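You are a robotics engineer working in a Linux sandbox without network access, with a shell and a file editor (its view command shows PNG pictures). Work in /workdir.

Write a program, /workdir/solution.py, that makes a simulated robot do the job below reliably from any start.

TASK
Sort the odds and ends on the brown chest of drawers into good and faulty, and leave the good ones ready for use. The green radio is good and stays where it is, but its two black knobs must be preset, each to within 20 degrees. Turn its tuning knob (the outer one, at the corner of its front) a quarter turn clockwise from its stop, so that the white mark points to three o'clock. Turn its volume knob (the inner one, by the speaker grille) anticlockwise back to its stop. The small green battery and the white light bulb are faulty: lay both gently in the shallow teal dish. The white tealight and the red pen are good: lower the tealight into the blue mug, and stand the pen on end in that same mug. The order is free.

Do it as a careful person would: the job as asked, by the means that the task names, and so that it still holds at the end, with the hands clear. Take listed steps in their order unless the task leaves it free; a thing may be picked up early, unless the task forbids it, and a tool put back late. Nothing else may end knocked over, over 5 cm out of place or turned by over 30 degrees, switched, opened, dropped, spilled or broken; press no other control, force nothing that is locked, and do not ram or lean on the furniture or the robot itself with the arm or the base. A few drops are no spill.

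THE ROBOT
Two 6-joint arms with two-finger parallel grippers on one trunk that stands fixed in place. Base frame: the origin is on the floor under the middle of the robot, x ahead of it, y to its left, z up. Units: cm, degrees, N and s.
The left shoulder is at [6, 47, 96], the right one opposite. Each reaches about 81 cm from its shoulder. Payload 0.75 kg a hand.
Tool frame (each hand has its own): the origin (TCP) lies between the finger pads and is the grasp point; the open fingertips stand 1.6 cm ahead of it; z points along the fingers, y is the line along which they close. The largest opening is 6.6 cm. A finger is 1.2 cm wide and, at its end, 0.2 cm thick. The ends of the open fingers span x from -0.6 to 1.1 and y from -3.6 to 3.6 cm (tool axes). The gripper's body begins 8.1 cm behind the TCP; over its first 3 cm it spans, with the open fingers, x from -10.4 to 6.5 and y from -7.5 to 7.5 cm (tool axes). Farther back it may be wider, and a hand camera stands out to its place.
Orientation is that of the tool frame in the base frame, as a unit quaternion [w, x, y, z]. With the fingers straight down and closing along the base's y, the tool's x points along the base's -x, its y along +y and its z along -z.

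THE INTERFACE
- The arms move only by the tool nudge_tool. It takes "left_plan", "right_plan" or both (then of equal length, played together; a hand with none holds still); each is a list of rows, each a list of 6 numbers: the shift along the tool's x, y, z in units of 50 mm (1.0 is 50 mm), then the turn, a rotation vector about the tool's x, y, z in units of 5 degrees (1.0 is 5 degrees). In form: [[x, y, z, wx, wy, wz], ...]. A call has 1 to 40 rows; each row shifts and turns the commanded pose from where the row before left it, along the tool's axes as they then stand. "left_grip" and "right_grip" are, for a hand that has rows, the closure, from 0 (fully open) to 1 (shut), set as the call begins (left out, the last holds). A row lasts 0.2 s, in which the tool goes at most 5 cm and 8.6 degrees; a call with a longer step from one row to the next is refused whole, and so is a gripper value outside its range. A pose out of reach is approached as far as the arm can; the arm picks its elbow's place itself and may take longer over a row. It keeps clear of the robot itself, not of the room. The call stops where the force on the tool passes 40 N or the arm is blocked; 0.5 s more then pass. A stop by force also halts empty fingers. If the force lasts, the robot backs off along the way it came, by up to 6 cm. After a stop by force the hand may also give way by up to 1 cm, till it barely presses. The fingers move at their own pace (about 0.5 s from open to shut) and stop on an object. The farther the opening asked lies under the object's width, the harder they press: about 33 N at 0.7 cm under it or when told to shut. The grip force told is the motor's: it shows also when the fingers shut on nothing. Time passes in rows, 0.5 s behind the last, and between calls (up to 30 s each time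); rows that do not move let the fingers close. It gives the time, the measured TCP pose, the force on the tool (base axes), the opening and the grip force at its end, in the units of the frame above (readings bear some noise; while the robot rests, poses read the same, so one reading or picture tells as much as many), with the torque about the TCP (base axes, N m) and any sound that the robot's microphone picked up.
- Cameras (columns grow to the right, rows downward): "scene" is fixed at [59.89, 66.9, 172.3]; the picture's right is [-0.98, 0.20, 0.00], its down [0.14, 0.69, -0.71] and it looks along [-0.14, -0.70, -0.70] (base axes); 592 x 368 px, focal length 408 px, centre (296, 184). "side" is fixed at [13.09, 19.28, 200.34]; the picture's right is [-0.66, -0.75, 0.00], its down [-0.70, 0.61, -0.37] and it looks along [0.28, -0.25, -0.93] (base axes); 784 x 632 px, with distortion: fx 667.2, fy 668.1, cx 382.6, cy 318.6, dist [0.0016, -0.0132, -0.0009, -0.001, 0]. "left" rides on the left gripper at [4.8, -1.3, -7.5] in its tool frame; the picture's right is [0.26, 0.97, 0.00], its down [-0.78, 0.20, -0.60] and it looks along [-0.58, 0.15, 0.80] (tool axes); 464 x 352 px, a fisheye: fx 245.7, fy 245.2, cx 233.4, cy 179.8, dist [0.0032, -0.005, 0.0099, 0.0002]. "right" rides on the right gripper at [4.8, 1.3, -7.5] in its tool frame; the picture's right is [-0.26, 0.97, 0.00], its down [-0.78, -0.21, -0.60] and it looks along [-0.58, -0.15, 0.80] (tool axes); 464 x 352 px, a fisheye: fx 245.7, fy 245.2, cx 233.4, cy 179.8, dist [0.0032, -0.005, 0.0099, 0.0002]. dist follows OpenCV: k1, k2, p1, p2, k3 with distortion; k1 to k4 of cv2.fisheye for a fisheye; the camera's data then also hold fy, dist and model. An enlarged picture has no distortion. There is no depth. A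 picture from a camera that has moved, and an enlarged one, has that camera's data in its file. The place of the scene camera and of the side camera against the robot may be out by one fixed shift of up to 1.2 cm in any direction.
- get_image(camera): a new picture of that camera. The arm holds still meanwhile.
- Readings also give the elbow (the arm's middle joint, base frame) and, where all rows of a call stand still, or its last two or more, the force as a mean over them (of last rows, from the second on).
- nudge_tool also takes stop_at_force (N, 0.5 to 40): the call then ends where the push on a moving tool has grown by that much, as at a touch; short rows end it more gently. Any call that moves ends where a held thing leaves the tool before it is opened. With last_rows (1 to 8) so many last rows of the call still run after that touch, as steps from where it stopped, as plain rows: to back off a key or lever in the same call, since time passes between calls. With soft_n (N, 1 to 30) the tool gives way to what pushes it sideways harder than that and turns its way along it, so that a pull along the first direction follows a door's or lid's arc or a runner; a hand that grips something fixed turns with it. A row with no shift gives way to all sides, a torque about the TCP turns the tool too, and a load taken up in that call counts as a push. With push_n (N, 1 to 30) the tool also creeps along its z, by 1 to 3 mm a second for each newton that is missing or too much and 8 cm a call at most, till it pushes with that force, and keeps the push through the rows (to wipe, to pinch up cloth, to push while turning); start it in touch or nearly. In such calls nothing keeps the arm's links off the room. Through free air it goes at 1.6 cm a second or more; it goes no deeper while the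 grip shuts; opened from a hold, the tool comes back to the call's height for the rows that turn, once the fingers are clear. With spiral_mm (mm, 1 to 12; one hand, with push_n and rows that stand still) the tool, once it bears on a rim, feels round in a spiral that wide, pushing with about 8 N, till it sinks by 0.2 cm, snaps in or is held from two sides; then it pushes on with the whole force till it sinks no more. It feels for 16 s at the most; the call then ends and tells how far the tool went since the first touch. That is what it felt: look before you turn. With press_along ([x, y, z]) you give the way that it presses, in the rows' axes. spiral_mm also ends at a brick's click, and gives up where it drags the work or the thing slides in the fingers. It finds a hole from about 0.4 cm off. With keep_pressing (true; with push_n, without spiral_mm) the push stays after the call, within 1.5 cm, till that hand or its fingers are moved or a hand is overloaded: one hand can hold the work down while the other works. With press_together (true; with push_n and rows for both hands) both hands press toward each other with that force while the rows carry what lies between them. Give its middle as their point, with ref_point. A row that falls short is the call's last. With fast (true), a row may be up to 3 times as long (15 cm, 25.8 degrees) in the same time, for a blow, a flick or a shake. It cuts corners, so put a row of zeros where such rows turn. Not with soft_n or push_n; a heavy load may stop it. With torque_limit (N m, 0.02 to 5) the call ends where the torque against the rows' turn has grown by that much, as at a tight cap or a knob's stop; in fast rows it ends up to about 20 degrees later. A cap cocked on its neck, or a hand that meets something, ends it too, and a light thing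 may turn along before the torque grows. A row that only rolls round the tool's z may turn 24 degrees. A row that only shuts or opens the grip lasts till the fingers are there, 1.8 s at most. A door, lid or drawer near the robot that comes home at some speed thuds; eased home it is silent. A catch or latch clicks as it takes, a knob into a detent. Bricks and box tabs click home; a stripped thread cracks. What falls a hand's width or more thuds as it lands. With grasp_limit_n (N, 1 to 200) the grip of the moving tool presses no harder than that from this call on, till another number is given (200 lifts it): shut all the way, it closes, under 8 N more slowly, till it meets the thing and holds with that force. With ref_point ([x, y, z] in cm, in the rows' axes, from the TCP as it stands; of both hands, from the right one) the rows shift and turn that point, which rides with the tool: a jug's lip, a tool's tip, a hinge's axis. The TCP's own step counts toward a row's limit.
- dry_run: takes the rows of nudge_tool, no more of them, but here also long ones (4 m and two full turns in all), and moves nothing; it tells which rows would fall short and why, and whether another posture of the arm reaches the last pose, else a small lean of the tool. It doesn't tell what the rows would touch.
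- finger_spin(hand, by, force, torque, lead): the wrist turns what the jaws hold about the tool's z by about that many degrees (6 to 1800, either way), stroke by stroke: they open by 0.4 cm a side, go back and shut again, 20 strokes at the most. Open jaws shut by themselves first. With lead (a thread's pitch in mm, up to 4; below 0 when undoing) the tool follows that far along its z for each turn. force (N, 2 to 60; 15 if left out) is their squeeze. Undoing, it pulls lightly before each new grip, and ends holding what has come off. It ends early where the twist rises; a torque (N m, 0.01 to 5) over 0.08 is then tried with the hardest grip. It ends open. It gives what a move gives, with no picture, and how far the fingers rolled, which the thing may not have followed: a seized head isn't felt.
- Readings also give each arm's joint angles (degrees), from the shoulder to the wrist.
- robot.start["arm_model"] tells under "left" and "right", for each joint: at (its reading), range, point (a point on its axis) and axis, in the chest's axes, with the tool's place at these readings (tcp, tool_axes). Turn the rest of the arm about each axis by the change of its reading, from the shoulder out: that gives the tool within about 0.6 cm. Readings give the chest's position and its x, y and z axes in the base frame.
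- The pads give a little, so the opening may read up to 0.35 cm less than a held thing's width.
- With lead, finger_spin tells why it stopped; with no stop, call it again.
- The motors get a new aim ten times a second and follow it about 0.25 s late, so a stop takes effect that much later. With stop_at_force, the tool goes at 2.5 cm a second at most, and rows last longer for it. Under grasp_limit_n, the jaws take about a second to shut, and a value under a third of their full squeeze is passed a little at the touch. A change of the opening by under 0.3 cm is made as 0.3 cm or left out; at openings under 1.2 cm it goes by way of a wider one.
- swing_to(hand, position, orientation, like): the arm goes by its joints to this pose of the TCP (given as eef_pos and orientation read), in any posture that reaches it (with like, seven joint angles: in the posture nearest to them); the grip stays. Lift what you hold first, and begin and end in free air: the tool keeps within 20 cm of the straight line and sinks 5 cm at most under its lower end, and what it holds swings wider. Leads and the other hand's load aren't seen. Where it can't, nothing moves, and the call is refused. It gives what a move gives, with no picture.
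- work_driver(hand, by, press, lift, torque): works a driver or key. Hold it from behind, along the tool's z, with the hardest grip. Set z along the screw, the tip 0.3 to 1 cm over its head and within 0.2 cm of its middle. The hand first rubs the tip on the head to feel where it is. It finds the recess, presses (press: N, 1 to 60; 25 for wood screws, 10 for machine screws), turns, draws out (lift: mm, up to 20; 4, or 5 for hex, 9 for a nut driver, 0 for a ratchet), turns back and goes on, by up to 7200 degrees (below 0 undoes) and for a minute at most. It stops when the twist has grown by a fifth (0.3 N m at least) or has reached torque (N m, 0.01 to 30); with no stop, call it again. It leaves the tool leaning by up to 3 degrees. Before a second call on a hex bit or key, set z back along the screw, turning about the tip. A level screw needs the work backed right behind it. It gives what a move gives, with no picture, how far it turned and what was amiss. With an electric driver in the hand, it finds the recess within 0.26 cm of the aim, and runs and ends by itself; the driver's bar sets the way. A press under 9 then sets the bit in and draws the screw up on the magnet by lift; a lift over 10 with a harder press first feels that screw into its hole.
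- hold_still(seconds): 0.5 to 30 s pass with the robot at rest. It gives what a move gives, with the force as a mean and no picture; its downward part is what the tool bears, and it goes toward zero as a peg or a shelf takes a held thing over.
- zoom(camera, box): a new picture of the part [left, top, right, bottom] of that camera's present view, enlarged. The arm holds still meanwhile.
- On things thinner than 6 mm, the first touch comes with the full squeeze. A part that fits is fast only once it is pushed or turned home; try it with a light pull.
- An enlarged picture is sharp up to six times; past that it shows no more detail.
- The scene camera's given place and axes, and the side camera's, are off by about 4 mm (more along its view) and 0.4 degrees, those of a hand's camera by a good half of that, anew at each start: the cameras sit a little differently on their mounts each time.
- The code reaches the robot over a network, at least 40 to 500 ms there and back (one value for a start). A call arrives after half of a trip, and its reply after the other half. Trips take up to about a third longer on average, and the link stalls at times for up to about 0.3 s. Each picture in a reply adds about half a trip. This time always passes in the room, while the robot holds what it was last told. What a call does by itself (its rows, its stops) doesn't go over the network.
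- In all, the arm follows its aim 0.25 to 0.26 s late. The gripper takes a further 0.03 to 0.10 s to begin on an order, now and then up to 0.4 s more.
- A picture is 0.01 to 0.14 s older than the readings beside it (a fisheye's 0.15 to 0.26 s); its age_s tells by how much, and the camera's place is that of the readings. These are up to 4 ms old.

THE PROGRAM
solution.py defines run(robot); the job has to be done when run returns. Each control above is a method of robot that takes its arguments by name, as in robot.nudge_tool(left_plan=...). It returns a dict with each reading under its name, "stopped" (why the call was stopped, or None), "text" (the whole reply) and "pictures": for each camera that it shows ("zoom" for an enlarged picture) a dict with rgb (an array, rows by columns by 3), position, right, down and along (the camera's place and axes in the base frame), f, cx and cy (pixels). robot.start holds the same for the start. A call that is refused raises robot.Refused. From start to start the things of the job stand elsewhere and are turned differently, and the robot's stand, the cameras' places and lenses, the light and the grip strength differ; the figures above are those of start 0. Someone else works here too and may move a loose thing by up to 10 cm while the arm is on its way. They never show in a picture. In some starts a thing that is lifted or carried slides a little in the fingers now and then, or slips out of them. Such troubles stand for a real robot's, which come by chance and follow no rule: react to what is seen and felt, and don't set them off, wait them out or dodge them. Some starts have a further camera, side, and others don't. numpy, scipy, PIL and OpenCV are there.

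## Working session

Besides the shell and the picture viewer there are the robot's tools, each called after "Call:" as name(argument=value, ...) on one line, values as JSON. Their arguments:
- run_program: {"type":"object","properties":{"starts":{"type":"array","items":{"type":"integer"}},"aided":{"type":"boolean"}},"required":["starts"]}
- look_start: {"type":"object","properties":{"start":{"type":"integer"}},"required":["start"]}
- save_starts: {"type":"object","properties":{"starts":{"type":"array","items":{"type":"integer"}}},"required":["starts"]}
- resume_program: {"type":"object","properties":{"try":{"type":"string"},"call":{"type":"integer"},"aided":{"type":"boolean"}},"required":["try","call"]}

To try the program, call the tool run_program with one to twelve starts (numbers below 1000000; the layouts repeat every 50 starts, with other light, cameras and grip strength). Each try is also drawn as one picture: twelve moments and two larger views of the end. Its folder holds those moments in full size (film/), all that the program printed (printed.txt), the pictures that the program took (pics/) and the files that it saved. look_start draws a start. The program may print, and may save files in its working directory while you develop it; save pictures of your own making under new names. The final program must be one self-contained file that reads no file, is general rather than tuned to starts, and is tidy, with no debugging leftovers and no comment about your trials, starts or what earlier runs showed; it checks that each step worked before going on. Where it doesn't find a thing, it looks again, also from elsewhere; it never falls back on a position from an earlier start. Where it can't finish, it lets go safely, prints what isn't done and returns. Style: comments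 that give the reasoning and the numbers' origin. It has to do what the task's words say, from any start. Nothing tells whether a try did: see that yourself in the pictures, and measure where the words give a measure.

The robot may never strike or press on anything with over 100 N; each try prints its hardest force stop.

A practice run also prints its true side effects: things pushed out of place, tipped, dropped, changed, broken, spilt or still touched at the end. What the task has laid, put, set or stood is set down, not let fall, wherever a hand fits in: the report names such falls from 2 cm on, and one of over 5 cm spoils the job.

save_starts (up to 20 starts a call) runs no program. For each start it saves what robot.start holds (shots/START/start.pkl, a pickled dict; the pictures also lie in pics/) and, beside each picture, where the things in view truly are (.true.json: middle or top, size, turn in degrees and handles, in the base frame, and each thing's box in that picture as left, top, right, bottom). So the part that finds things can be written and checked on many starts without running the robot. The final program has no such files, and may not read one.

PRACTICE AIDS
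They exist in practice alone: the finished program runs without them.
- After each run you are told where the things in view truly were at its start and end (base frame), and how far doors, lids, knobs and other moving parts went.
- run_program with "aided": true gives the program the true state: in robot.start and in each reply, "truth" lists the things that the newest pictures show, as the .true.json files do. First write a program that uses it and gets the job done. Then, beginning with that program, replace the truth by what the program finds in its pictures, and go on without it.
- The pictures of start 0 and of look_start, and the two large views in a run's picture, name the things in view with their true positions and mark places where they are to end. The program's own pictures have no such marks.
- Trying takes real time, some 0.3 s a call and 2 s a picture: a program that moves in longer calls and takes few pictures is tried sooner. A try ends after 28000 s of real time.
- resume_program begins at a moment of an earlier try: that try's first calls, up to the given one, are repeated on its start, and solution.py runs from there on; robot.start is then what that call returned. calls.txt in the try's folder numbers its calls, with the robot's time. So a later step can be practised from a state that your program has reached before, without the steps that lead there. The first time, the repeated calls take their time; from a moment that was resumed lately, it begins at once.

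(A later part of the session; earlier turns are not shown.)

```bash
cd /workdir; cat src/a_head.py src/b_things.py src/f_arm.py
```

```text
"""Sort the odds and ends on the chest of drawers and preset the radio's knobs.

Things are found by their colour and measured by fitting their outlines. One
Kalman filter holds their places together with the errors of the arms' readings
and of the cameras, so every picture also calibrates the robot. Grasps and
routes are searched against simple solids of the things and of the hand. Each
step is checked by sight or by the grip's opening and repeated if it failed.

Units are cm, degrees and N; poses are 4 x 4 matrices in the base frame.
"""
from collections import namedtuple
from functools import lru_cache
from itertools import product

import cv2
import numpy as np

# -------------------------------------------------------------------- geometry

UP = np.array([0.0, 0.0, 1.0])
DOWN = np.diag([-1.0, 1.0, -1.0])   # tool axes with the fingers straight down


def rot(vector):
    """Rotation matrix of a rotation vector."""
    return cv2.Rodrigues(np.radians(np.asarray(vector, float)))[0]


def rotvec(matrix):
    return np.degrees(cv2.Rodrigues(np.ascontiguousarray(matrix))[0][:, 0])


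def rot_x(angle):
    return rot([angle, 0, 0])


def rot_y(angle):
    return rot([0, angle, 0])


def rot_z(angle):
    return rot([0, 0, angle])


def heading(angle):
    return rot_z(angle)[:, 0]


def bearing(vector):
    return np.degrees(np.arctan2(vector[1], vector[0]))


def wrap(angle):
    return (angle + 180.0) % 360.0 - 180.0


def length(vectors):
    return np.linalg.norm(vectors, axis=-1)


def unit(vectors):
    return vectors / (length(vectors)[..., None] + 1e-9)


def frame(position, axes=np.eye(3)):
    pose = np.eye(4)
    pose[:3, :3], pose[:3, 3] = axes, position
    return pose


def origin(pose):
    return pose[:3, 3]


def invert(pose):
    return frame(-origin(pose) @ pose[:3, :3], pose[:3, :3].T)


def apply(pose, points):
    return np.asarray(points) @ pose[:3, :3].T + origin(pose)


def shifted(pose, shift):
    return frame(origin(pose) + shift, pose[:3, :3])


def nudged(pose, change):
    """The pose shifted by change[:3] and turned about its origin by change[3:]."""
    return frame(origin(pose) + change[:3], rot(change[3:]) @ pose[:3, :3])


def difference(pose, base):
    """The change that nudges base into pose."""
    return np.concatenate([origin(pose) - origin(base), rotvec(pose[:3, :3] @ base[:3, :3].T)])


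def apart(pose, other):
    """Distance between two poses; a turn counts by what it moves a point 9 cm away."""
    return length(difference(pose, other) * [1, 1, 1, 0.15, 0.15, 0.15])


def line(start, end, step=1.0):
    """Poses from start to end, at most step cm and 3 * step degrees apart."""
    change = difference(end, start)
    count = 1 + int(max(length(change[:3]), length(change[3:]) / 3) / step)
    return [nudged(start, change * (k + 1) / count) for k in range(count)]


def block(xs, ys, zs):
    return np.array(list(product(xs, ys, zs)), float)


def lathe(axis, profile, centre=(0, 0, 0), count=48):
    """Points on a solid of revolution; profile lists (place along the axis, radius)."""
    axis = np.array(axis, float)
    across = unit(np.cross(axis, [0.1, 0.9, 0.4]))
    angles = np.linspace(0, 2 * np.pi, count, endpoint=False)[:, None]
    ring = np.cos(angles) * across + np.sin(angles) * np.cross(axis, across)
    return np.concatenate([centre + axis * s + ring * r for s, r in profile])


def arc(radius, first, last, count):
    """Profile of a ball between two latitudes."""
    angles = np.radians(np.linspace(first, last, count))
    return list(zip(radius * np.sin(angles), radius * np.cos(angles)))


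# ------------------------------------------------------------------ the things
# Sizes were measured by fitting outlines to the hand cameras' pictures. A
# thing's origin lies on what it stands on, its x axis along its length.

TABLE = 86.0                            # height of the chest's top
TEALIGHT_R, TEALIGHT_H = 1.88, 1.5
BATTERY_R = 0.7
PEN_R, PEN_TIP, PEN_BUTTON = 0.5, 9.25, -4.95   # ends, from the red barrel's middle
GLOBE_R, BULB_MIDDLE = 2.9, -2.3        # the bulb's origin is under its globe
BULB_AXIS = rot_y(-13)[:, 0]            # it rests on its cap, 13 degrees off level
MUG_R, MUG_BORE, MUG_FLAT, MUG_H, MUG_FLOOR = 3.95, 3.5, 3.2, 9.5, 0.7
DISH_R, DISH_FLAT, DISH_H, DISH_FLOOR = 7.2, 5.8, 3.1, 0.6
KNOB_R, KNOB_LENGTH, MARK_HEIGHT = 1.28, 1.45, 1.82
# The radio's origin is under the middle of its front; its x axis points into it.
KNOBS = {"tuning": np.array([0, -9.9, 5.6]), "volume": np.array([0, -5.2, 5.6])}

# parts: convex pieces as (points, the tone that sets them off, outline samples);
# level, area: height and size (cm2) of the thing's patch of colour;
# turns: the headings to try for it (None: the long axis of that patch);
# match: share of its outline that must lie on edges for it to count as found.
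Look = namedtuple("Look", "parts level area turns match")

RADIO_BODY = (block((1.7, 6.7), (-11.07, 11.07), (2.95, 13.57))[:, None]
              + lathe(UP, arc(1.8, -90, 90, 7), count=12)).reshape(-1, 3)
RADIO_PARTS = [(RADIO_BODY, "green", 90),
               (block([-0.1], (-10.88, -4.28), (9.94, 13.05)), "black", 40),    # display
               (block([-0.1], (-1.97, 11.09), (2.95, 13.55)), "black", 50)]       # grille
RADIO_PARTS += [(lathe([-1, 0, 0], [(0, KNOB_R), (KNOB_LENGTH, KNOB_R)], pivot), "black", 36)
                for pivot in KNOBS.values()]
BULB_PROFILE = [(-5.13, 1.5), (-1.16, 2.92), (3.02, 0)] + arc(GLOBE_R, -10, 75, 10)

# Big things come first: they fix the camera's pose for the small ones.
LOOKS = {
    "radio": Look(RADIO_PARTS, 9.0, 330, (-12, 0, 12), 0.66),
    "dish": Look([(lathe(UP, [(0, 5.2), (1, 6.6), (2.9, DISH_R)]), "teal", 80)],
                 2.2, 170, [0], 0.7),
    "mug": Look([(lathe(UP, [(0, 3.45), (1, 3.72), (9.3, 4.05)]), "blue", 50),
                 (lathe(UP, [(MUG_H, 3.86)]), "white", 60)], 5.0, 35, [0], 0.64),
    "coaster": Look([(lathe(UP, [(0, 4.96), (0.6, 4.96)]), "cork", 50)], 0.5, 80, [0], 0.8),
    "bulb": Look([(lathe(BULB_AXIS, BULB_PROFILE, UP * GLOBE_R), "white", 60)],
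                 2.7, 42, range(0, 360, 30), 0.76),
    "tealight": Look([(lathe(UP, [(TEALIGHT_H, TEALIGHT_R)]), "white", 40)],
                     TEALIGHT_H, 11, [0], 0.88),
    "pen": Look([(lathe([1, 0, 0], [(-4, 0.35), (-3.5, PEN_R), (4, PEN_R)], UP * PEN_R),
                  "red", 60)], PEN_R, 8, None, 0.76),
    "battery": Look([(lathe([1, 0, 0], [(-1.95, BATTERY_R), (1.95, BATTERY_R)], UP * BATTERY_R),
                      "green", 40)], BATTERY_R, 6, None, 0.68),
}

# Solids to keep clear of: a box between two corners, padded all round. A
# "round" one is given in (radius, 0, height), which makes it a disc or a ring.
Solid = namedtuple("Solid", "low high pad round", defaults=(0.0, False))

SOLIDS = {
    "radio": [Solid((1.5, -11.4, 1.5), (7.1, 11.4, 13.9), 1.5),
              Solid((3.3, -10, 15), (7.5, 10, 19.2))],              # handle and aerial
    "dish": [Solid((6.7, 0, 0), (DISH_R, 0, DISH_H), round=True)],
    "mug": [Solid((MUG_BORE, 0, 0), (MUG_R, 0, MUG_H), round=True),
            Solid((4.4, -0.3, 2.2), (7.2, 0.3, 8.3), 0.5)],         # handle
    "coaster": [Solid((0, 0, 0), (5, 0, 0.6), round=True)],
    "bulb": [Solid((-0.8, 0, GLOBE_R), (0, 0, GLOBE_R), GLOBE_R),
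             Solid((-6, 0, 1.4), (-3, 0, 1.9), 1.6)],
    "tealight": [Solid((0, 0, 0), (TEALIGHT_R, 0, TEALIGHT_H), round=True)],
    "pen": [Solid((PEN_BUTTON + PEN_R, 0, PEN_R), (PEN_TIP - PEN_R, 0, PEN_R), PEN_R)],
    "battery": [Solid((-2.3, 0, BATTERY_R), (2.3, 0, BATTERY_R), BATTERY_R)],
}
WALL = Solid((16, -200, -100), (50, 200, 200))      # behind the radio, in its frame
# The lower cabinet to the right of the chest, with a lid over what stands on it.
NEXT_DOOR = Solid((-8, -200, -100), (50, -58, 18))
FULL_MUG = Solid((0, 0, 0), (MUG_R, 0, MUG_H), round=True)
PEN_IN_MUG = Solid((0, 0, MUG_H), (6, 0, 14.5), round=True)     # whichever way it leans

# A point on the axis of each thing that gets carried, and that axis.
AXES = {"battery": (UP * BATTERY_R, heading(0)), "bulb": (UP * GLOBE_R, BULB_AXIS),
        "tealight": (UP, UP), "pen": (UP * PEN_R, heading(0))}
# Points on its surface.
SKINS = {
    "battery": lathe([1, 0, 0], [(s, BATTERY_R) for s in (-2.9, -1, 1, 2.9)], UP * BATTERY_R, 6),
    "bulb": lathe(BULB_AXIS, [(-7.3, 1.2), (-5.1, 1.5), (-3.2, 2.2)] + arc(GLOBE_R, -25, 80, 5),
                  UP * GLOBE_R, 10),
    "tealight": lathe(UP, [(0, TEALIGHT_R), (TEALIGHT_H, TEALIGHT_R)], count=10),
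    "pen": lathe([1, 0, 0], [(s, 0.4) for s in np.linspace(PEN_BUTTON, PEN_TIP, 15)], UP * PEN_R, 4),
}


def solid_distance(solids, pose, points):
    """Distance of each point from the solids at that pose; below 0 inside."""
    local = (points - origin(pose)) @ pose[:3, :3]
    nearest = np.full(local.shape[:-1], np.inf)
    for solid in solids:
        at = local
        if solid.round:
            at = local * [0, 0, 1] + length(local[..., :2])[..., None] * [1, 0, 0]
        beyond = np.maximum(solid.low - at, at - solid.high)
        nearest = np.minimum(nearest, length(np.maximum(beyond, 0)) - solid.pad)
    return nearest


# ---------------------------------------------------------------- moving an arm

class Trouble(Exception):
    """A step didn't work; the job looks again and starts that part anew."""


# The joints stick, so each comes to rest short of its command. These are the
# readings less the commands (degrees) after moving down and after moving up,
# fitted to 250 moves. The shoulder's grow with the wrist's reach beyond 45 cm.
LAG = np.array([[0.05, 1.7, 0.6, 0.2, 0.25, 0.1], [-0.05, -0.7, -0.3, 0.0, -0.25, -0.15]])
SHOULDER_LAG_PER_CM = np.array([0.051, 0.016])


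def read_pose(reply, hand):
    w, *axis = reply[hand + "_orientation"]
    turn = unit(np.array(axis)) * 2 * np.degrees(np.arctan2(length(axis), w))
    return frame(reply[hand + "_eef_pos"], rot(turn))


class Arm:
    """One arm: moves to true poses by commanding ahead of the joints' lag."""

    def __init__(self, robot, world, hand):
        self.robot, self.world, self.hand = robot, world, hand
        self.command = read_pose(robot.start, hand)
        self.joints = inverse(hand, self.command)
        self.width = robot.start[hand + "_width"]
        self.way = np.ones(6)       # how each joint last went: -1 or 1
        self.lags = LAG.copy()      # kept up to date from each move
        self.held = None            # name of the thing in the hand
        self.grip = None            # its pose in tool axes
        self.given_mount = invert(self.command) @ camera_pose(robot.start["pictures"][hand])
        self.mount = self.given_mount
        self.mount_covariance = np.diag(np.square([0.23] * 3 + [0.23] * 3))

    @property
    def pose(self):
        return self.world.tool(self.hand, self.joints)

    def hull(self, width=None):
        load = apply(self.grip, SKINS[self.held]) if self.held else ()
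        return hull(self.width if width is None else width, load)

    def both_lags(self, joints):
        reach = length((wrist_of(forward(self.hand, joints)) - SHOULDERS[self.hand])[:2])
        return self.lags + np.outer(SHOULDER_LAG_PER_CM, np.eye(6)[1]) * (reach - 45)

    def lag(self, joints):
        """How far the joints will rest from their command, going the way they go now."""
        return np.where(self.way < 0, *self.both_lags(joints))

    def follow(self, path, free=True, **options):
        """Run through these joint angles, a row or so for each.

        The lag is learnt only from free moves, not where the tool bears on something.
        """
        start, furthest, commands = self.joints, self.joints, [self.command]
        for joints in path:
            self.way = np.where((joints - furthest) * self.way < -0.12, -self.way, self.way)  # 1 mm
            furthest = np.where((joints - furthest) * self.way > 0, joints, furthest)
            commands += line(commands[-1], forward(self.hand, joints - self.lag(joints)), 2.7)
        commands.append(commands[-1])
        for first in range(0, len(commands) - 1, 40):
            stopped = self.send(commands[first:first + 41], **options)
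            if stopped:
                break
        if self.held and self.width < GRIPS[self.held].widths[0]:
            raise Trouble(f"the {self.held} slipped out of the hand")
        if stopped:
            raise Trouble(f"the {self.hand} arm was stopped: {stopped}")
        if free:
            self.learn_lag(self.joints - start)

    def learn_lag(self, travel):
        """Take over most of what the last move showed; the rest is noise."""
        excess = self.joints - inverse(self.hand, self.command) - self.lag(self.joints)
        # A joint that hasn't moved tells only that it needs a harder push.
        excess = np.clip(excess, -1.5, 1.5) * ((np.abs(travel) > 0.2) | (excess * self.way < 0))
        # A new posture changes the load, which shifts the lag for the other way too.
        other = 0.4 * min(np.abs(travel).max() / 20, 1)
        self.lags += excess * np.where([self.way < 0, self.way > 0], 0.75, other)

    def send(self, commands, grip=None, **options):
        """One call of nudge_tool along these commanded poses; returns why it was stopped."""
        steps = [invert(before) @ after for before, after in zip(commands, commands[1:])]
        options[self.hand + "_plan"] = [
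            (np.concatenate([origin(step), rotvec(step[:3, :3])]) / 5).tolist() for step in steps]
        if grip is not None:
            options[self.hand + "_grip"] = float(np.clip(1 - grip / OPEN, 0, 1))
        reply = self.robot.nudge_tool(**options)
        read = read_pose(reply, self.hand)
        self.joints, self.width = inverse(self.hand, read), reply[self.hand + "_width"]
        if not reply["stopped"]:
            self.command = commands[-1]
        elif "the measured one" in reply["stopped"]:
            self.command = read
        else:       # the command lies as far along the rows as the tool got
            along = [pose for pair in zip(commands, commands[1:]) for pose in line(*pair, 0.2)]
            self.command = min(along, key=lambda pose: apart(pose, read))
        return reply["stopped"]

    def straight(self, goal, step=0.8, **options):
        """Move the tool along a straight line, step cm a row."""
        path = [self.world.joints(self.hand, pose) for pose in line(self.pose, goal, step)]
        if np.abs(np.diff([self.joints] + path, axis=0)).max() > 30:
            raise Trouble("the wrist would have to flip")
        self.follow(path, **options)

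    def settle(self, goal, tolerance=0.2, step=0.8, **options):
        """Move straight to a pose and correct until the fingertips are there."""
        self.straight(goal, step, **options)
        for _ in range(3):
            if length(apply(self.pose, PAD_TIP) - apply(goal, PAD_TIP)) < tolerance:
                break
            self.straight(goal, step)

    def ease(self):
        """Take the pressure off what the tool has run into: command the middle of the lags."""
        self.send([self.command, forward(self.hand, self.joints - self.both_lags(self.joints).mean(0))])

    def set_opening(self, width, force=200):
        """Open or shut the fingers where they are; 200 N lifts the limit on the squeeze."""
        for _ in range(4):      # under a limit the jaws can take longer than one call
            before = self.width
            stopped = self.send([self.command] * 4, grip=width, grasp_limit_n=force)
            if abs(self.width - width) < 0.15 or (abs(self.width - before) < 0.05 and not stopped):
                break

    def view(self, picture):
        """The hand camera's picture with the fingers and their load blanked out."""
        view = View(picture)
        self.joints = view.joints = inverse(self.hand, view.given @ invert(self.given_mount))
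        view.pose = self.mount
        if self.width > OPEN - 0.1:
            self.calibrate_mount(view)
        view.pose = view.mount = self.mount
        for side in (1, -1):
            view.cover(finger(side, self.width, (0, 4, 9)))
        if self.held:
            self.measure_grip(view)
            view.cover(apply(self.grip, SKINS[self.held]))
        return view

    def measure_grip(self, view):
        """Follow the held thing by sight: it may slide along the pads and pivot between them."""
        parts, lever = LOOKS[self.held].parts, np.eye(6)
        lever[:3, 3:] = np.radians(np.cross(np.eye(3), origin(self.grip) - PAD_TIP)).T
        spread = lever @ np.diag(np.square([0.5, 0.1, 0.5, 2, 10, 2])) @ lever.T
        start = snap(view, parts, self.grip, spread, 0.8)[1]
        fit = fit_outline(view, parts, self.grip, spread, start, lambda points: points[:, 2] < -4)
        if fit.shown > 0.25 and fit.match > 0.7 and fit.surprise < 22:
            self.grip = fit.pose

    def outline(self):
        """Points round the hand, the forearm and the upper arm, as three convex clouds."""
        elbow = rot_z(self.joints[0]) @ rot_y(self.joints[1] + CRANK) @ UP * UPPER_ARM + SHOULDERS[self.hand]
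        ball, pose = lathe(UP, arc(5, -90, 90, 5), count=8), self.pose
        links = [np.concatenate([ball + elbow, ball + end]) for end in (wrist_of(pose), SHOULDERS[self.hand])]
        return [apply(pose, hull(self.width)[0])] + links

    def calibrate_mount(self, view):
        """Correct the camera's place on the hand by where it sees the fingers."""
        parts = [(finger(side, OPEN, (0, 4)), "dark", 60) for side in (1, -1)]
        spread = self.mount_covariance + np.diag(np.square([0.02] * 6))
        start = snap(view, parts, np.eye(4), spread, 2.5 * np.sqrt(spread[0, 0]))[1]
        fit = fit_outline(view, parts, np.eye(4), spread, start, lambda points: points[:, 2] < -2)
        if fit.match > 0.6 and fit.surprise < 22:
            self.mount, self.mount_covariance = invert(fit.pose) @ self.mount, fit.covariance
```

```bash
cd /workdir; cat src/h_job.py
```

```text
# ---------------------------------------------------------------------- the job

GOALS = {"battery": "dish", "bulb": "dish", "tealight": "mug", "pen": "mug"}
# Where the white marks are to point, clockwise from 12 o'clock, where the stops are.
PRESETS = {"tuning": 90.0, "volume": 0.0}
# The pen comes last, as it stands in the way of the tealight and may of the
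# knobs. Then the dish is checked once more, and what failed there is tried anew.
ORDER = ("battery", "bulb", "tealight", "knobs", "pen", "battery", "bulb")
ATTEMPTS = 6


class Job:
    """The steps of the job. One arm works at a time; the other waits before its shoulder."""

    def __init__(self, robot):
        self.robot, self.world = robot, World()
        self.arms = {hand: Arm(robot, self.world, hand) for hand in HANDS}
        self.fixed = [camera for camera in ("scene", "side") if camera in robot.start["pictures"]]
        self.busy = None    # the arm that is out over the chest

    @property
    def held(self):
        return self.busy and self.busy.held

    # -- getting about

    def park(self, arm):
        if arm:
            rest = frame(SHOULDERS[arm.hand] + [22, 0, 18], DOWN)
            arm.follow(plan_route(self.world, arm, rest), grip=OPEN, grasp_limit_n=200)
        self.busy = None

    def go(self, arm, goal, **options):
        """Bring an arm to a pose by a clear way."""
        if self.busy is not arm:
            self.park(self.busy)
        self.busy = arm
        if apart(goal, arm.pose) < 2:
            arm.straight(goal, **options)
        else:
            arm.follow(plan_route(self.world, arm, goal), **options)

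    # -- looking

    def look(self, camera, picture=None):
        """Learn from a new picture; returns its view, with the things found in it as seen."""
        picture = picture or self.robot.get_image(camera=camera)["pictures"][camera]
        if camera in HANDS:
            view = self.arms[camera].view(picture)
        else:
            view = View(picture)
            for arm in self.arms.values():
                for cloud in arm.outline():
                    view.cover(cloud)
        view.seen = self.world.absorb(camera, view)
        return view

    def look_at(self, target, wanted=(0.4, 0, -1), distance=26, tolerance=25, hands=HANDS):
        """Take an empty hand to where its camera shows the target, and look."""
        arms = [self.arms[hand] for hand in hands]
        arm, pose = plan_view(self.world, arms, self.busy, target, wanted, distance, tolerance)
        self.go(arm, pose, grip=OPEN, grasp_limit_n=200)
        return self.look(arm.hand)

    def survey(self):
        """Look over the chest with every camera, which also calibrates the arms."""
        for camera in self.fixed:
            self.look(camera, self.robot.start["pictures"][camera])
        for arm in self.arms.values():
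            self.park(arm)
        for camera in self.fixed:
            self.look(camera)
        for hand, side in (("left", 1), ("right", -1)):
            for y in (28, 14, 2):
                self.look_at(np.array([46, side * y, TABLE]), (0.45, -0.25 * side, -1), 36, hands=[hand])

    def locate(self, name):
        """Search for a thing until it has been seen, unless its place is known."""
        world = self.world
        if not world.found(name):
            self.park(self.busy)
        for camera in self.fixed:
            if not world.found(name):
                self.look(camera)
        targets = block((40, 56), (-36, -18, 0, 18, 34), [TABLE])
        if name in world.known:     # first round where it was
            last = world.place(name)
            targets = [last] + sorted(targets, key=lambda target: length(target - last))
        for target in targets:
            if not world.found(name):
                self.look_at(target, distance=34)
        if not world.found(name):
            raise Trouble(f"the {name} wasn't found")

    # -- things

    def transfer(self, name):
        """Bring a thing to its goal and see that it is there."""
        for _ in range(3):      # more than once only if it is put down on the way
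            if not self.held:
                if self.has_arrived(name):
                    return
                self.pick(name)
            self.set_down(self.busy, GOALS[name])
        if not self.has_arrived(name):
            raise Trouble(f"the {name} isn't in the {GOALS[name]}")

    def has_arrived(self, name):
        """Whether a new look shows the thing in its goal. If not, its place is found."""
        world, goal = self.world, GOALS[name]
        for needed in ("radio", goal):
            self.locate(needed)
        if goal == "mug" and not world.found(name):     # let go or lost, perhaps over the mug
            there = self.seen_in_mug(name)
            world.pen_stands |= there and name == "pen"
            if there:
                world.take(name)
                return True
            if name in world.taken:
                world.lose(name, world.pose("mug"))
        elif name in world.known and world.in_dish(world.place(name)):
            if name not in self.look_at(world.place(name), (0.15, 0, -1), 24).seen:
                world.missing.add(name)
        self.locate(name)
        return goal == "dish" and world.in_dish(world.place(name))

    def seen_in_mug(self, name):
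        """Look into the mug from several places before giving up.

        The tealight shows only from right above; the pen is seen end on from there.
        """
        world = self.world
        slants = [(0, 0), (0.25, 0)] if name == "tealight" else [(0.45, 0), (0.2, -0.45), (0.2, 0.45), (-0.2, 0)]
        for count, slant in enumerate(slants):
            distance = 24 + 3 * count if name == "tealight" else 30
            view = self.look_at(world.place("mug") + UP, (*slant, -1), distance, 11)
            if "mug" in view.seen and (pen_in_mug if name == "pen" else tealight_in_mug)(view, world):
                return True
        return False

    def pick(self, name):
        """Take a thing with the hand and grasp that suit its goal, and raise it."""
        world, grip = self.world, GRIPS[name]
        plan = (plan_transfer(world, name, GOALS[name]) or plan_transfer(world, name, None))
        if not plan:
            raise Trouble(f"no hand can take the {name}")
        arm, planned = self.arms[plan.hand], world.pose(name)

        def grasp(back):
            pose = world.pose(name)
            if name == "tealight":      # it looks the same all round
                pose[:3, :3] = planned[:3, :3]
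            return backed(pose @ plan.grasp, back)

        def check():
            if name not in self.look(arm.hand).seen:
                world.missing.add(name)
                raise Trouble(f"the {name} isn't where it was")
            if apart(grasp(0), planned @ plan.grasp) > 2.2:
                raise Trouble(f"the {name} has been moved")

        self.go(arm, grasp(grip.above + HOVER), grip=grip.opening, grasp_limit_n=200)
        check()
        arm.settle(grasp(grip.above), 0.3)
        check()
        arm.settle(grasp(0.6), step=0.5)
        # Thin things are taken with the fingertips on the chest: aiming 0.3 cm
        # too low makes sure of that and presses with a few newtons only.
        press = 0.3 if name in ("battery", "pen") else 0.0
        arm.straight(shifted(grasp(0), -press * UP), 0.3, free=False)
        if press:
            arm.ease()
        arm.set_opening(0, grip.force)
        if not grip.widths[0] <= arm.width <= grip.widths[1]:
            world.loosen(name, 1.0, 10)
            raise Trouble(f"the fingers missed the {name}")
        tool = shifted(arm.pose, UP * max(grasp(0)[2, 3] - arm.pose[2, 3], 0) * (press > 0))
        arm.held, arm.grip = name, gripped(name, invert(world.pose(name)) @ tool)
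        world.take(name)
        arm.straight(shifted(arm.pose, LIFT * UP), 0.5, free=False)

    def set_down(self, arm, goal):
        """Lower the held thing into the goal or, if that can't be done, onto a free place."""
        placing = goal and self.approach(arm, goal)
        if not placing:
            goal, placing = None, self.approach(arm, None)
        if not placing:
            raise Trouble(f"there is no place for the {arm.held}")
        self.lower(arm, goal, placing)
        self.release(arm, goal, placing)

    def approach(self, arm, goal):
        """Carry the held thing toward its place until a look from close by confirms the plan."""
        view, tried = self.look(arm.hand), []
        placing = plan_placing(self.world, arm, goal)
        for _ in range(6):
            if not placing:
                break
            hover, planned = shifted(placing.entry, placing.drop * UP), placing.entry
            self.go(arm, plan_vantage(self.world, arm, view, goal, hover, tried) if goal else hover)
            view = self.look(arm.hand)
            seen = not goal or goal in view.seen
            if not seen:
                tried.append(arm.pose)
                for camera in self.fixed:
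                    self.look(camera)
            placing = plan_placing(self.world, arm, goal, planned)
            if seen and placing and apart(placing.entry, planned) < 2.5:
                return placing
        return None

    def lower(self, arm, goal, placing):
        """Come down in stages. The mug is narrow, so there the aim is checked on the way."""
        self.go(arm, shifted(placing.entry, placing.drop * UP))
        for height in (placing.drop, 2.4) if goal == "mug" else ():
            arm.settle(shifted(placing.entry, height * UP), 0.25, 0.6)
            self.look(arm.hand)
            planned, placing = placing.entry, plan_placing(self.world, arm, goal, placing.entry)
            if not placing or apart(placing.entry, planned) > 2.5 or not self.world.found(goal):
                raise Trouble(f"the mug or the {arm.held} has moved")
        arm.settle(shifted(placing.entry, 0.8 * UP), 0.2, 0.4)
        for pose in (shifted(placing.entry, 0.3 * UP), placing.rest):
            arm.straight(pose, 0.25, free=False)

    def release(self, arm, goal, placing):
        """Open just enough to let go, and draw the fingers out without touching anything."""
        name, pose, width = arm.held, arm.pose, arm.width
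        arm.set_opening(min(width + GRIPS[name].slack, OPEN))
        if arm.width < width + 0.3:
            raise Trouble("the fingers didn't open")
        arm.held = None
        if goal != "mug":
            self.world.put(name, pose @ arm.grip)
            arm.straight(shifted(backed(pose, 2.0), 3.5 * UP), 0.5, free=False)
        elif name == "tealight":    # it has left the fingers, which may now close
            arm.straight(shifted(pose, placing.drop * UP), 0.4, free=False, grip=2.0)
        else:
            self.world.pen_stands = True
            arm.straight(backed(pose, 7), 0.5, free=False)

    # -- knobs

    def preset_knobs(self):
        """Turn the knobs stroke by stroke until one look shows both marks pointing right."""
        self.locate("radio")
        world = self.world
        for _ in range(10):
            between = apply(world.pose("radio"), np.mean(list(KNOBS.values()), 0))
            view = self.look_at(between, (1, 0, -0.3), 19, 14)
            # The knobs' range is 270 degrees, so a mark is never deep in the last quarter.
            errors = {knob: PRESETS[knob] - (read_mark(view, world, knob) + 45) % 360 + 45 for knob in KNOBS}
            wrong = [knob for knob in KNOBS if abs(errors[knob]) > 7]
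            if not wrong:
                return
            self.stroke(wrong[0], float(np.clip(errors[wrong[0]], -52, 52)))
        raise Trouble("the knobs don't follow")

    def stroke(self, knob, angle):
        """Grip a knob, roll the hand about its axis and let go."""
        world = self.world
        plan = plan_stroke(world, knob, angle, self.busy and self.busy.hand)
        if plan.hand is None:
            raise Trouble(f"no hand can get at the {knob} knob")
        arm = self.arms[plan.hand]

        def hold(turn, back=0.0):
            return backed(knob_pose(world, knob, plan.pitch, turn), back)

        self.go(arm, hold(plan.first, KNOB_ABOVE + 3), grip=KNOB_OPENING, grasp_limit_n=200)
        for back in (KNOB_ABOVE, 1.4):      # the last leaves the tips just before the knob
            if "radio" not in self.look(arm.hand).seen:
                raise Trouble("the radio isn't where it was")
            arm.settle(hold(plan.first, back), 0.25, 0.5)
        arm.straight(hold(plan.first), 0.4, free=False)
        arm.set_opening(0, KNOB_FORCE)
        if abs(arm.width - 2 * KNOB_R) > 0.5:
            raise Trouble(f"the fingers missed the {knob} knob")
        turns = np.linspace(plan.first, plan.last, 3 + int(abs(plan.last - plan.first) / 2.5))
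        arm.follow([world.joints(arm.hand, hold(turn)) for turn in turns[1:]], free=False)
        arm.set_opening(KNOB_OPENING)
        arm.straight(hold(plan.last, KNOB_ABOVE + 3), 0.6, free=False)

    # -- when something goes wrong

    def attempt(self, step, *arguments):
        """Try a step until it works; returns whether it did."""
        for count in range(ATTEMPTS):
            try:
                if count:
                    self.recover()
                step(*arguments)
                return True
            except (Trouble, self.robot.Refused) as trouble:
                print(f"Trouble: {trouble}.")
        return False

    def recover(self):
        """Get the working hand clear, and note where a thing that it lost may lie."""
        arm, world = self.busy, self.world
        if self.held:
            arm.set_opening(0, GRIPS[arm.held].force)
            if arm.width < GRIPS[arm.held].widths[0]:
                world.lose(arm.held, arm.pose @ arm.grip)
                arm.held = None
        if self.held:
            load = apply(arm.pose @ arm.grip, SKINS[arm.held])
            in_mug = length((load - world.place("mug"))[:, :2]).min() < MUG_R + 1
            rise = TABLE + LIFT + MUG_H * in_mug - load[:, 2].min()
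            arm.straight(shifted(arm.pose, max(rise, 0) * UP), free=False)
        elif arm:
            arm.set_opening(min(arm.width + 1.2, OPEN))
            if Room(world).clearance(arm.pose, arm.hull(), table=True) < 2:
                arm.straight(backed(arm.pose, 3), free=False)

    def let_go(self):
        """Leave the hand empty after a step that was given up."""
        self.recover()
        if self.held:
            self.set_down(self.busy, None)


def run(robot):
    job, done = Job(robot), {}
    job.attempt(job.survey)
    for part in ORDER:
        done[part] = job.attempt(job.preset_knobs) if part == "knobs" else job.attempt(job.transfer, part)
        if not done[part] and not job.attempt(job.let_go) and job.held:
            break       # it is safer in the hand than dropped
    if not job.held:
        job.attempt(job.park, job.busy)
    undone = sorted(part for part in set(ORDER) if not done.get(part))
    print("Not done: " + ", ".join(undone) if undone else "All done.")
```

```bash
cd /workdir; cat src/g_plan.py
```

```text
# -------------------------------------------------------------------- planning

# opening: of the fingers on the way down; force: the squeeze; widths: what the
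# opening may read with the thing in it (the pads give up to 0.35 cm); above:
# how far back from the grasp the fingertips are clear of the thing's top;
# slack: how much wider the fingers open to let go.
Grip = namedtuple("Grip", "opening force widths above slack")

GRIPS = {
    "battery": Grip(3.4, 22, (0.9, 1.8), 2.0, 0.9),
    "bulb": Grip(OPEN, 18, (5.0, 6.3), 4.4, 0.9),
    "tealight": Grip(6.0, 18, (3.2, 4.1), 2.0, 0.6),
    "pen": Grip(3.0, 30, (0.55, 1.6), 1.9, 1.8),
}
HOVER = 5.0     # the first close look is taken this much farther back
LIFT = 2.5      # a thing is raised straight up by this much before it is carried off


class Room:
    """The known things as obstacles, frozen for one round of planning."""

    def __init__(self, world, without=()):
        self.world = world
        self.solids = [(SOLIDS[name], world.pose(name)) for name in world.known - set(without)]
        if "radio" in world.known:
            self.solids.append(([WALL, NEXT_DOOR], frame(world.place("radio"))))
        if world.pen_stands:
            self.solids.append(([PEN_IN_MUG], world.pose("mug")))

    def clearance(self, pose, shape, table=False):
        """Room to spare round the hand. Unless table, the fingers and load may rest on it."""
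        points, rooms = apply(pose, shape[0]), shape[1]
        distance = np.where(table | (rooms > 0.55), points[:, 2] - TABLE, np.inf)
        for solids, place in self.solids:
            distance = np.minimum(distance, solid_distance(solids, place, points))
        return np.min(distance - rooms)

    def cost(self, hand, poses, shape):
        """Strain and tightness of the worst of these poses; infinite if one can't be had."""
        cost = max(strain(self.world.joints(hand, pose)) for pose in poses)
        if cost < np.inf:
            spare = min(self.clearance(pose, shape) for pose in poses)
            cost += 3 * max(1 - spare, 0) ** 2 if spare > 0 else np.inf
        return cost


def plan_route(world, arm, goal):
    """Joint angles that lead from where the arm is to the goal pose, clear of everything.

    The joints go evenly from start to end, which keeps the wrist within its
    range, while the hand is lifted over what is in the way. A load is kept
    low, so that it comes to no harm if it slips.
    """
    room, hand, shape = Room(world), arm.hand, arm.hull()
    if "mug" in world.known:
        room.solids.append(([FULL_MUG], world.pose("mug")))
    start, end = arm.joints, world.joints(hand, goal)
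    count = 2 + int(np.max(np.abs(end - start) / [2, 2.2, 2.5, 6, 5, 7]) * (1.4 if arm.held else 1))
    steps = np.arange(count + 1)
    share = (1 - np.cos(np.pi * steps / count)) / 4 + steps / count / 2     # gentle at both ends

    def posture(step, lift, pull):
        """The joints at that step, with the wrist lifted and pulled toward the shoulder."""
        joints = start + share[step] * (end - start)
        wrist = wrist_of(forward(hand, joints)) - SHOULDERS[hand] + lift * UP
        radius = length(wrist[:2]) - pull * np.sin(np.pi * step / count)
        wrist[:2] = unit(wrist[:2]) * min(radius, np.sqrt(max(59.4 ** 2 - wrist[2] ** 2, 0)))
        return np.concatenate([reach_to(hand, wrist + SHOULDERS[hand]), joints[3:]])

    @lru_cache(maxsize=None)
    def spare(*waypoint):
        return room.clearance(world.tool(hand, posture(*waypoint)), shape, table=True)

    # Near the ends there may be less room than is wanted on the way.
    wanted = np.minimum(spare(0, 0, 0) + 0.3 * steps, spare(count, 0, 0) + 0.3 * steps[::-1])
    wanted = np.minimum(wanted, 1.6 if arm.held else 3.0)
    for pull in (0, 6, 12, 20):
        lifts = np.where(steps % count, -9 if arm.held else 0, 0)
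        for _ in range(35):     # raise the tight steps, and their neighbours to a slope of 1 cm a step
            lifts = np.max(lifts - np.abs(steps[:, None] - steps), axis=1)
            tight = [k for k in steps[1:-1] if spare(k, lifts[k], pull) < wanted[k]]
            lifts[tight] += 1
        way = ([(0, lift, pull) for lift in range(1, lifts[0])] + [(k, lifts[k], pull) for k in steps]
               + [(count, lift, pull) for lift in range(lifts[-1] - 1, 0, -1)])
        if min(spare(*waypoint) for waypoint in way) > min(wanted.min(), 1.0) - 0.3:
            return [posture(*waypoint) for waypoint in way] + [end]
    raise Trouble("no clear way for the hand")


def seat(point, axes, width, lowest):
    """Tool pose with the pads' middle line through point and the fingertips down to lowest."""
    pose = frame(point - axes @ PAD_TIP, axes)
    height = apply(pose, fingers(width, [0]))[:, 2].min()
    return backed(pose, (height - lowest) / axes[2, 2])


def grasps(name):
    """Ways to take a thing, as (cost, tool pose in the thing's axes)."""
    opening = GRIPS[name].opening
    if name == "tealight":      # by the upper half of its wall, so that it hangs low
        for turn, lean, roll in product(range(0, 360, 15), range(-30, 41, 10), (-10, 0, 10)):
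            yield ((lean / 22) ** 2 + (roll / 8) ** 2,
                   seat(UP * 1.0, aim(turn, lean, roll), 2 * TEALIGHT_R, 0.3))
    elif name == "bulb":        # across the globe where it is widest, the tips 1.2 cm past it
        centre = UP * GLOBE_R - 0.4 * BULB_AXIS
        for turn, skew, lean, roll in product((0, 180), (-15, 0, 15), range(-36, 37, 12), range(-24, 25, 12)):
            axes = aim(turn + skew, lean, roll)
            yield ((lean / 30) ** 2 + (roll / 25) ** 2 + (skew / 14) ** 2,
                   frame(centre - axes @ (PAD_TIP - [0, 0, 1.2]), axes))
    elif name == "battery":     # a skew one turns square as the fingers close
        for turn, skew, lean, roll in product((0, 180), (-18, 0, 18), range(-40, 41, 10), range(-18, 19, 6)):
            yield ((lean / 35) ** 2 + (roll / 11) ** 2 + (skew / 15) ** 2,
                   seat(UP * BATTERY_R, aim(turn + skew, lean, roll), opening, 0))
    else:
        # Pen: 11 cm from the end it will stand on, as the mug is 8.8 deep. The
        # fingers lean toward that end, so they slant down once it is upright.
        for foot, span, flip, lean, roll in product((PEN_TIP, PEN_BUTTON), (10.3, 11, 11.8), (0, 180),
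                                                    range(20, 56, 7), (-10, -5, 0, 5, 10)):
            axes = aim(0 if foot > 0 else 180, lean, roll) @ rot_z(flip)
            point = np.array([foot - np.sign(foot) * span, 0, PEN_R])
            yield (((lean - 36) / 16) ** 2 + (roll / 6) ** 2 + abs(span - 11) / 3 + 0.8 * (foot < 0),
                   seat(point, axes, opening, 0))


def gripped(name, tool):
    """Pose in tool axes that a thing takes as the pads centre it and turn it square."""
    grip = invert(tool)
    point, axis = apply(grip, AXES[name][0]), grip[:3, :3] @ AXES[name][1]
    if name != "bulb":      # a ball stays as it lies
        point = point + axis * ((PAD_TIP - point) @ axis)
        turn = rot(np.degrees(np.cross(axis, unit(axis * [1, 0, 1]))))
        grip = frame(point, turn) @ frame(-point) @ grip
    return shifted(grip, point * [0, -1, 0])


# Poses of a thing: it is lowered from drop above entry, then moved over to rest.
Place = namedtuple("Place", "cost entry rest drop")


def resting_places(world, name, grip):
    """Where a thing held so may be set down in its goal."""
    turns = range(0, 360, 15)
    floor = world.place("dish") + DISH_FLOOR * UP
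    if name == "battery":   # along the dish's side, to leave the middle for the bulb
        for turn, side in product(turns, (-3.9, -3.0, 3.0, 3.9)):
            pose = frame(floor + side * heading(turn + 90), rot_z(turn))
            yield Place(3.9 - abs(side), pose, pose, 3.8)
    elif name == "bulb":
        for turn, side in product(turns, (-2.6, -1.6, -0.8, 0, 0.8, 1.6, 2.6)):
            pose = frame(floor - BULB_MIDDLE * heading(turn) + side * heading(turn + 90), rot_z(turn))
            yield Place((side / 2) ** 2, pose, pose, 3.8)
    elif name == "tealight":
        depth, offset = deepest_in_mug(grip)
        for turn in turns:
            pose = frame(world.place("mug") + (MUG_H - depth) * UP + rot_z(turn) @ offset, rot_z(turn))
            yield Place(0, pose, pose, depth + 1.5)
    else:
        # The pen's foot goes down between tealight and wall, and then eases the
        # tealight over. With its foot near the middle it leans steadily on the rim.
        foot = PEN_TIP if origin(invert(grip))[0] < 2 else PEN_BUTTON
        for side, turn in product(range(0, 360, 45), turns):
            edge = TEALIGHT_R + world.tealight_offset @ heading(side)
            if MUG_FLAT - edge > 1.0:
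                entry, rest = (standing_pen(world, foot, turn, side, radius)
                               for radius in ((edge + MUG_FLAT) / 2, 1.4))
                yield Place(max(2.2 - (MUG_FLAT - edge), 0), entry, rest, MUG_H + 1.0)


def standing_pen(world, foot, turn, side, radius):
    """The pen with its foot that far from the mug's middle, leaning to 0.3 cm from that side's rim."""
    tilt = np.degrees((MUG_BORE - PEN_R - 0.3 - radius) / (MUG_H - MUG_FLOOR))
    axes = rot(tilt * heading(side + 90)) @ rot_z(turn) @ rot_y(90 * np.sign(foot))
    return frame(world.place("mug") + radius * heading(side) + MUG_FLOOR * UP - axes @ (foot, 0, PEN_R), axes)


def free_places(world, hand):
    """Places before the radio where one hand can leave a thing for the other."""
    toward_other = -np.sign(SHOULDERS[hand][1])
    for back, side, turn in product((13, 17, 21), (-10, -5, 0, 4, 8), range(0, 360, 30)):
        pose = frame((world.place("radio")[0] - back, side * toward_other, TABLE), rot_z(turn))
        yield Place((8 - side) / 4, pose, pose, 2.5)


def deepest_in_mug(grip):
    """How far under the rim the tealight's foot can go, and its offset from the middle.

    The fingers widen toward their roots, so the rim stops them after 2 to 3 cm.
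    """
    tool = invert(grip)
    points = apply(tool, fingers(2 * TEALIGHT_R, np.arange(0, 5, 0.1)))
    offset = tool[:3, 2] * [1, 1, 0] * 1.6
    wide = length((points + offset)[:, :2]) > MUG_BORE - 0.15
    return points[wide, 2].min(), offset


def best_placing(room, hand, name, grip, goal, near=None, limit=np.inf):
    """The easiest place for a thing held so, as poses of the tool, if one costs under limit.

    Without a goal, a free place is sought. Given the pose near, those that
    take little movement from it are preferred.
    """
    places = resting_places(room.world, name, grip) if goal else free_places(room.world, hand)
    shape = hull(GRIPS[name].widths[1] + 0.3, apply(grip, SKINS[name]))
    options, best = [], None
    for cost, entry, rest, drop in places:
        entry, rest = entry @ invert(grip), rest @ invert(grip)
        if near is not None:
            cost += apart(entry, near) / 2
        if length(wrist_of(entry) - SHOULDERS[hand]) < UPPER_ARM + FOREARM:
            options.append((cost + strain(room.world.joints(hand, entry)), Place(cost, entry, rest, drop)))
    for least, place in sorted(options, key=lambda option: option[0]):
        if least >= limit - 0.1:
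            break
        way = [shifted(place.entry, share * place.drop * UP) for share in (1, 0.5, 0)] + [place.rest]
        if name == "tealight" and goal:     # its last 3 cm are fitted to the mug already
            way[1:] = [shifted(place.entry, 3 * UP)]
        cost = place.cost + room.cost(hand, way, shape)
        if cost < limit:
            best, limit = place._replace(cost=cost), cost
    return best


def plan_placing(world, arm, goal, near=None):
    return best_placing(Room(world), arm.hand, arm.held, arm.grip, goal, near)


Plan = namedtuple("Plan", "cost hand grasp")


def plan_transfer(world, name, goal):
    """The best hand and grasp to take a thing to the goal, or else to a free place."""
    room, thing, above = Room(world, [name]), world.pose(name), GRIPS[name].above
    shape, best, limit = hull(GRIPS[name].opening), None, np.inf
    options = [(cost + strain(world.joints(hand, thing @ grasp)), cost, hand, grasp)
               for cost, grasp in grasps(name) for hand in HANDS]
    for least, cost, hand, grasp in sorted(options, key=lambda option: option[0]):
        if least >= limit - 0.4:
            break
        way_in = [backed(thing @ grasp, back) for back in (0, above, above + HOVER)]
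        cost += room.cost(hand, way_in + [shifted(thing @ grasp, LIFT * UP)], shape)
        placing = cost < limit - 0.2 and best_placing(room, hand, name, gripped(name, grasp), goal,
                                                      limit=limit - cost)
        if placing:
            limit = cost + placing.cost
            best = Plan(limit, hand, grasp)
    return best


def plan_view(world, arms, busy, target, wanted, distance, tolerance):
    """The best of these arms and its pose to see the target from about the wanted direction.

    The line of sight passes just over the fingertips, where the view is free.
    """
    room, options = Room(world), []
    for turn, lean, spin in product(range(-90, 91, 15), range(0, 73, 9), range(-150, 151, 30)):
        axes = aim(turn, lean) @ rot_z(spin)
        sight = axes @ unit(np.array([-0.33, 0, 1]))
        cost = (np.degrees(length(sight - unit(np.array(wanted, float)))) / tolerance) ** 2
        for arm in arms if cost < 9 else ():
            pose = frame(target - distance * sight - axes @ origin(arm.mount), axes)
            options.append((cost + strain(world.joints(arm.hand, pose)) + 0.8 * (arm is not busy), arm, pose))
    for cost, arm, pose in sorted(options, key=lambda option: option[0]):
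        if cost < np.inf and room.clearance(pose, arm.hull(OPEN), table=True) > 2:
            return arm, pose
    raise Trouble("no place to look from")


def plan_vantage(world, arm, view, goal, hover, tried):
    """The pose nearest to hover from which the camera shows the goal past the fingers and their load.

    The view is a recent one of that camera; places close to those tried are left out.
    """
    outline = apply(world.pose(goal), np.concatenate([part[0][::3] for part in LOOKS[goal].parts]))
    shifts = [0 * UP] + [far * heading(turn) for far in (5, 9, 14) for turn in range(0, 360, 45)]
    room, shape, options = Room(world), arm.hull(), []
    for shift, rise, pitch in product(shifts, (0, 4), (-30, -15, 0, 15, 30)):
        pose = nudged(hover, np.concatenate([shift + rise * UP, pitch * hover[:3, 1]]))
        view.pose = pose @ arm.mount
        unseen = max(0.7 - view.shows(view.project(outline)).mean(), 0)
        if all(length(origin(pose) - origin(other)) > 6 for other in tried):
            options.append((15 * unseen + length(shift) / 7 + rise / 4 + abs(pitch) / 25
                            + strain(world.joints(arm.hand, pose)) / 2, pose))
    return next((pose for cost, pose in sorted(options, key=lambda option: option[0])
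                 if cost < np.inf and room.clearance(pose, shape, table=True) > 0.5), hover)


def knob_pose(world, knob, pitch, turn):
    """Tool pose that holds a knob, pitched down and then turned clockwise about its axis.

    The pads' middle line meets the axis 0.55 cm off the radio's front, which
    leaves the tips 0.3 cm clear of it and 1 cm of the knob between them.
    """
    axes = rot_x(turn) @ aim(0, 90 - pitch)
    return world.pose("radio") @ frame(KNOBS[knob] - [0.55, 0, 0] - axes @ PAD_TIP, axes)


KNOB_OPENING, KNOB_FORCE, KNOB_ABOVE = 3.9, 10, 2.6
Stroke = namedtuple("Stroke", "cost hand pitch first last")


def plan_stroke(world, knob, angle, busy):
    """The best hand, pitch and part of the circle for turning a knob by angle or part of it."""
    room, shape, best = Room(world), hull(KNOB_OPENING), Stroke(np.inf, None, None, None, None)
    turns = np.arange(-60, 61, 5)
    for hand, pitch in product(HANDS, (26, 32, 38, 44)):
        costs = []
        for turn in turns:
            pose = knob_pose(world, knob, pitch, turn)
            costs.append(room.cost(hand, [backed(pose, back) for back in (0.8, KNOB_ABOVE + 3)], shape))
        for part in (1, 0.66, 0.4):
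            span = max(int(np.ceil(abs(angle) * part / 5)), 1)
            for k in range(len(turns) - span):
                cost = (max(costs[k:k + span + 1]) + ((pitch - 32) / 12) ** 2 + 4 * (1 - part)
                        + (hand != busy) * 0.8 + abs(turns[k] + 2.5 * span) / 60)
                if cost < best.cost:
                    first = turns[k] if angle > 0 else turns[k + span]
                    best = Stroke(cost, hand, pitch, first, first + angle * part)
    return best
```

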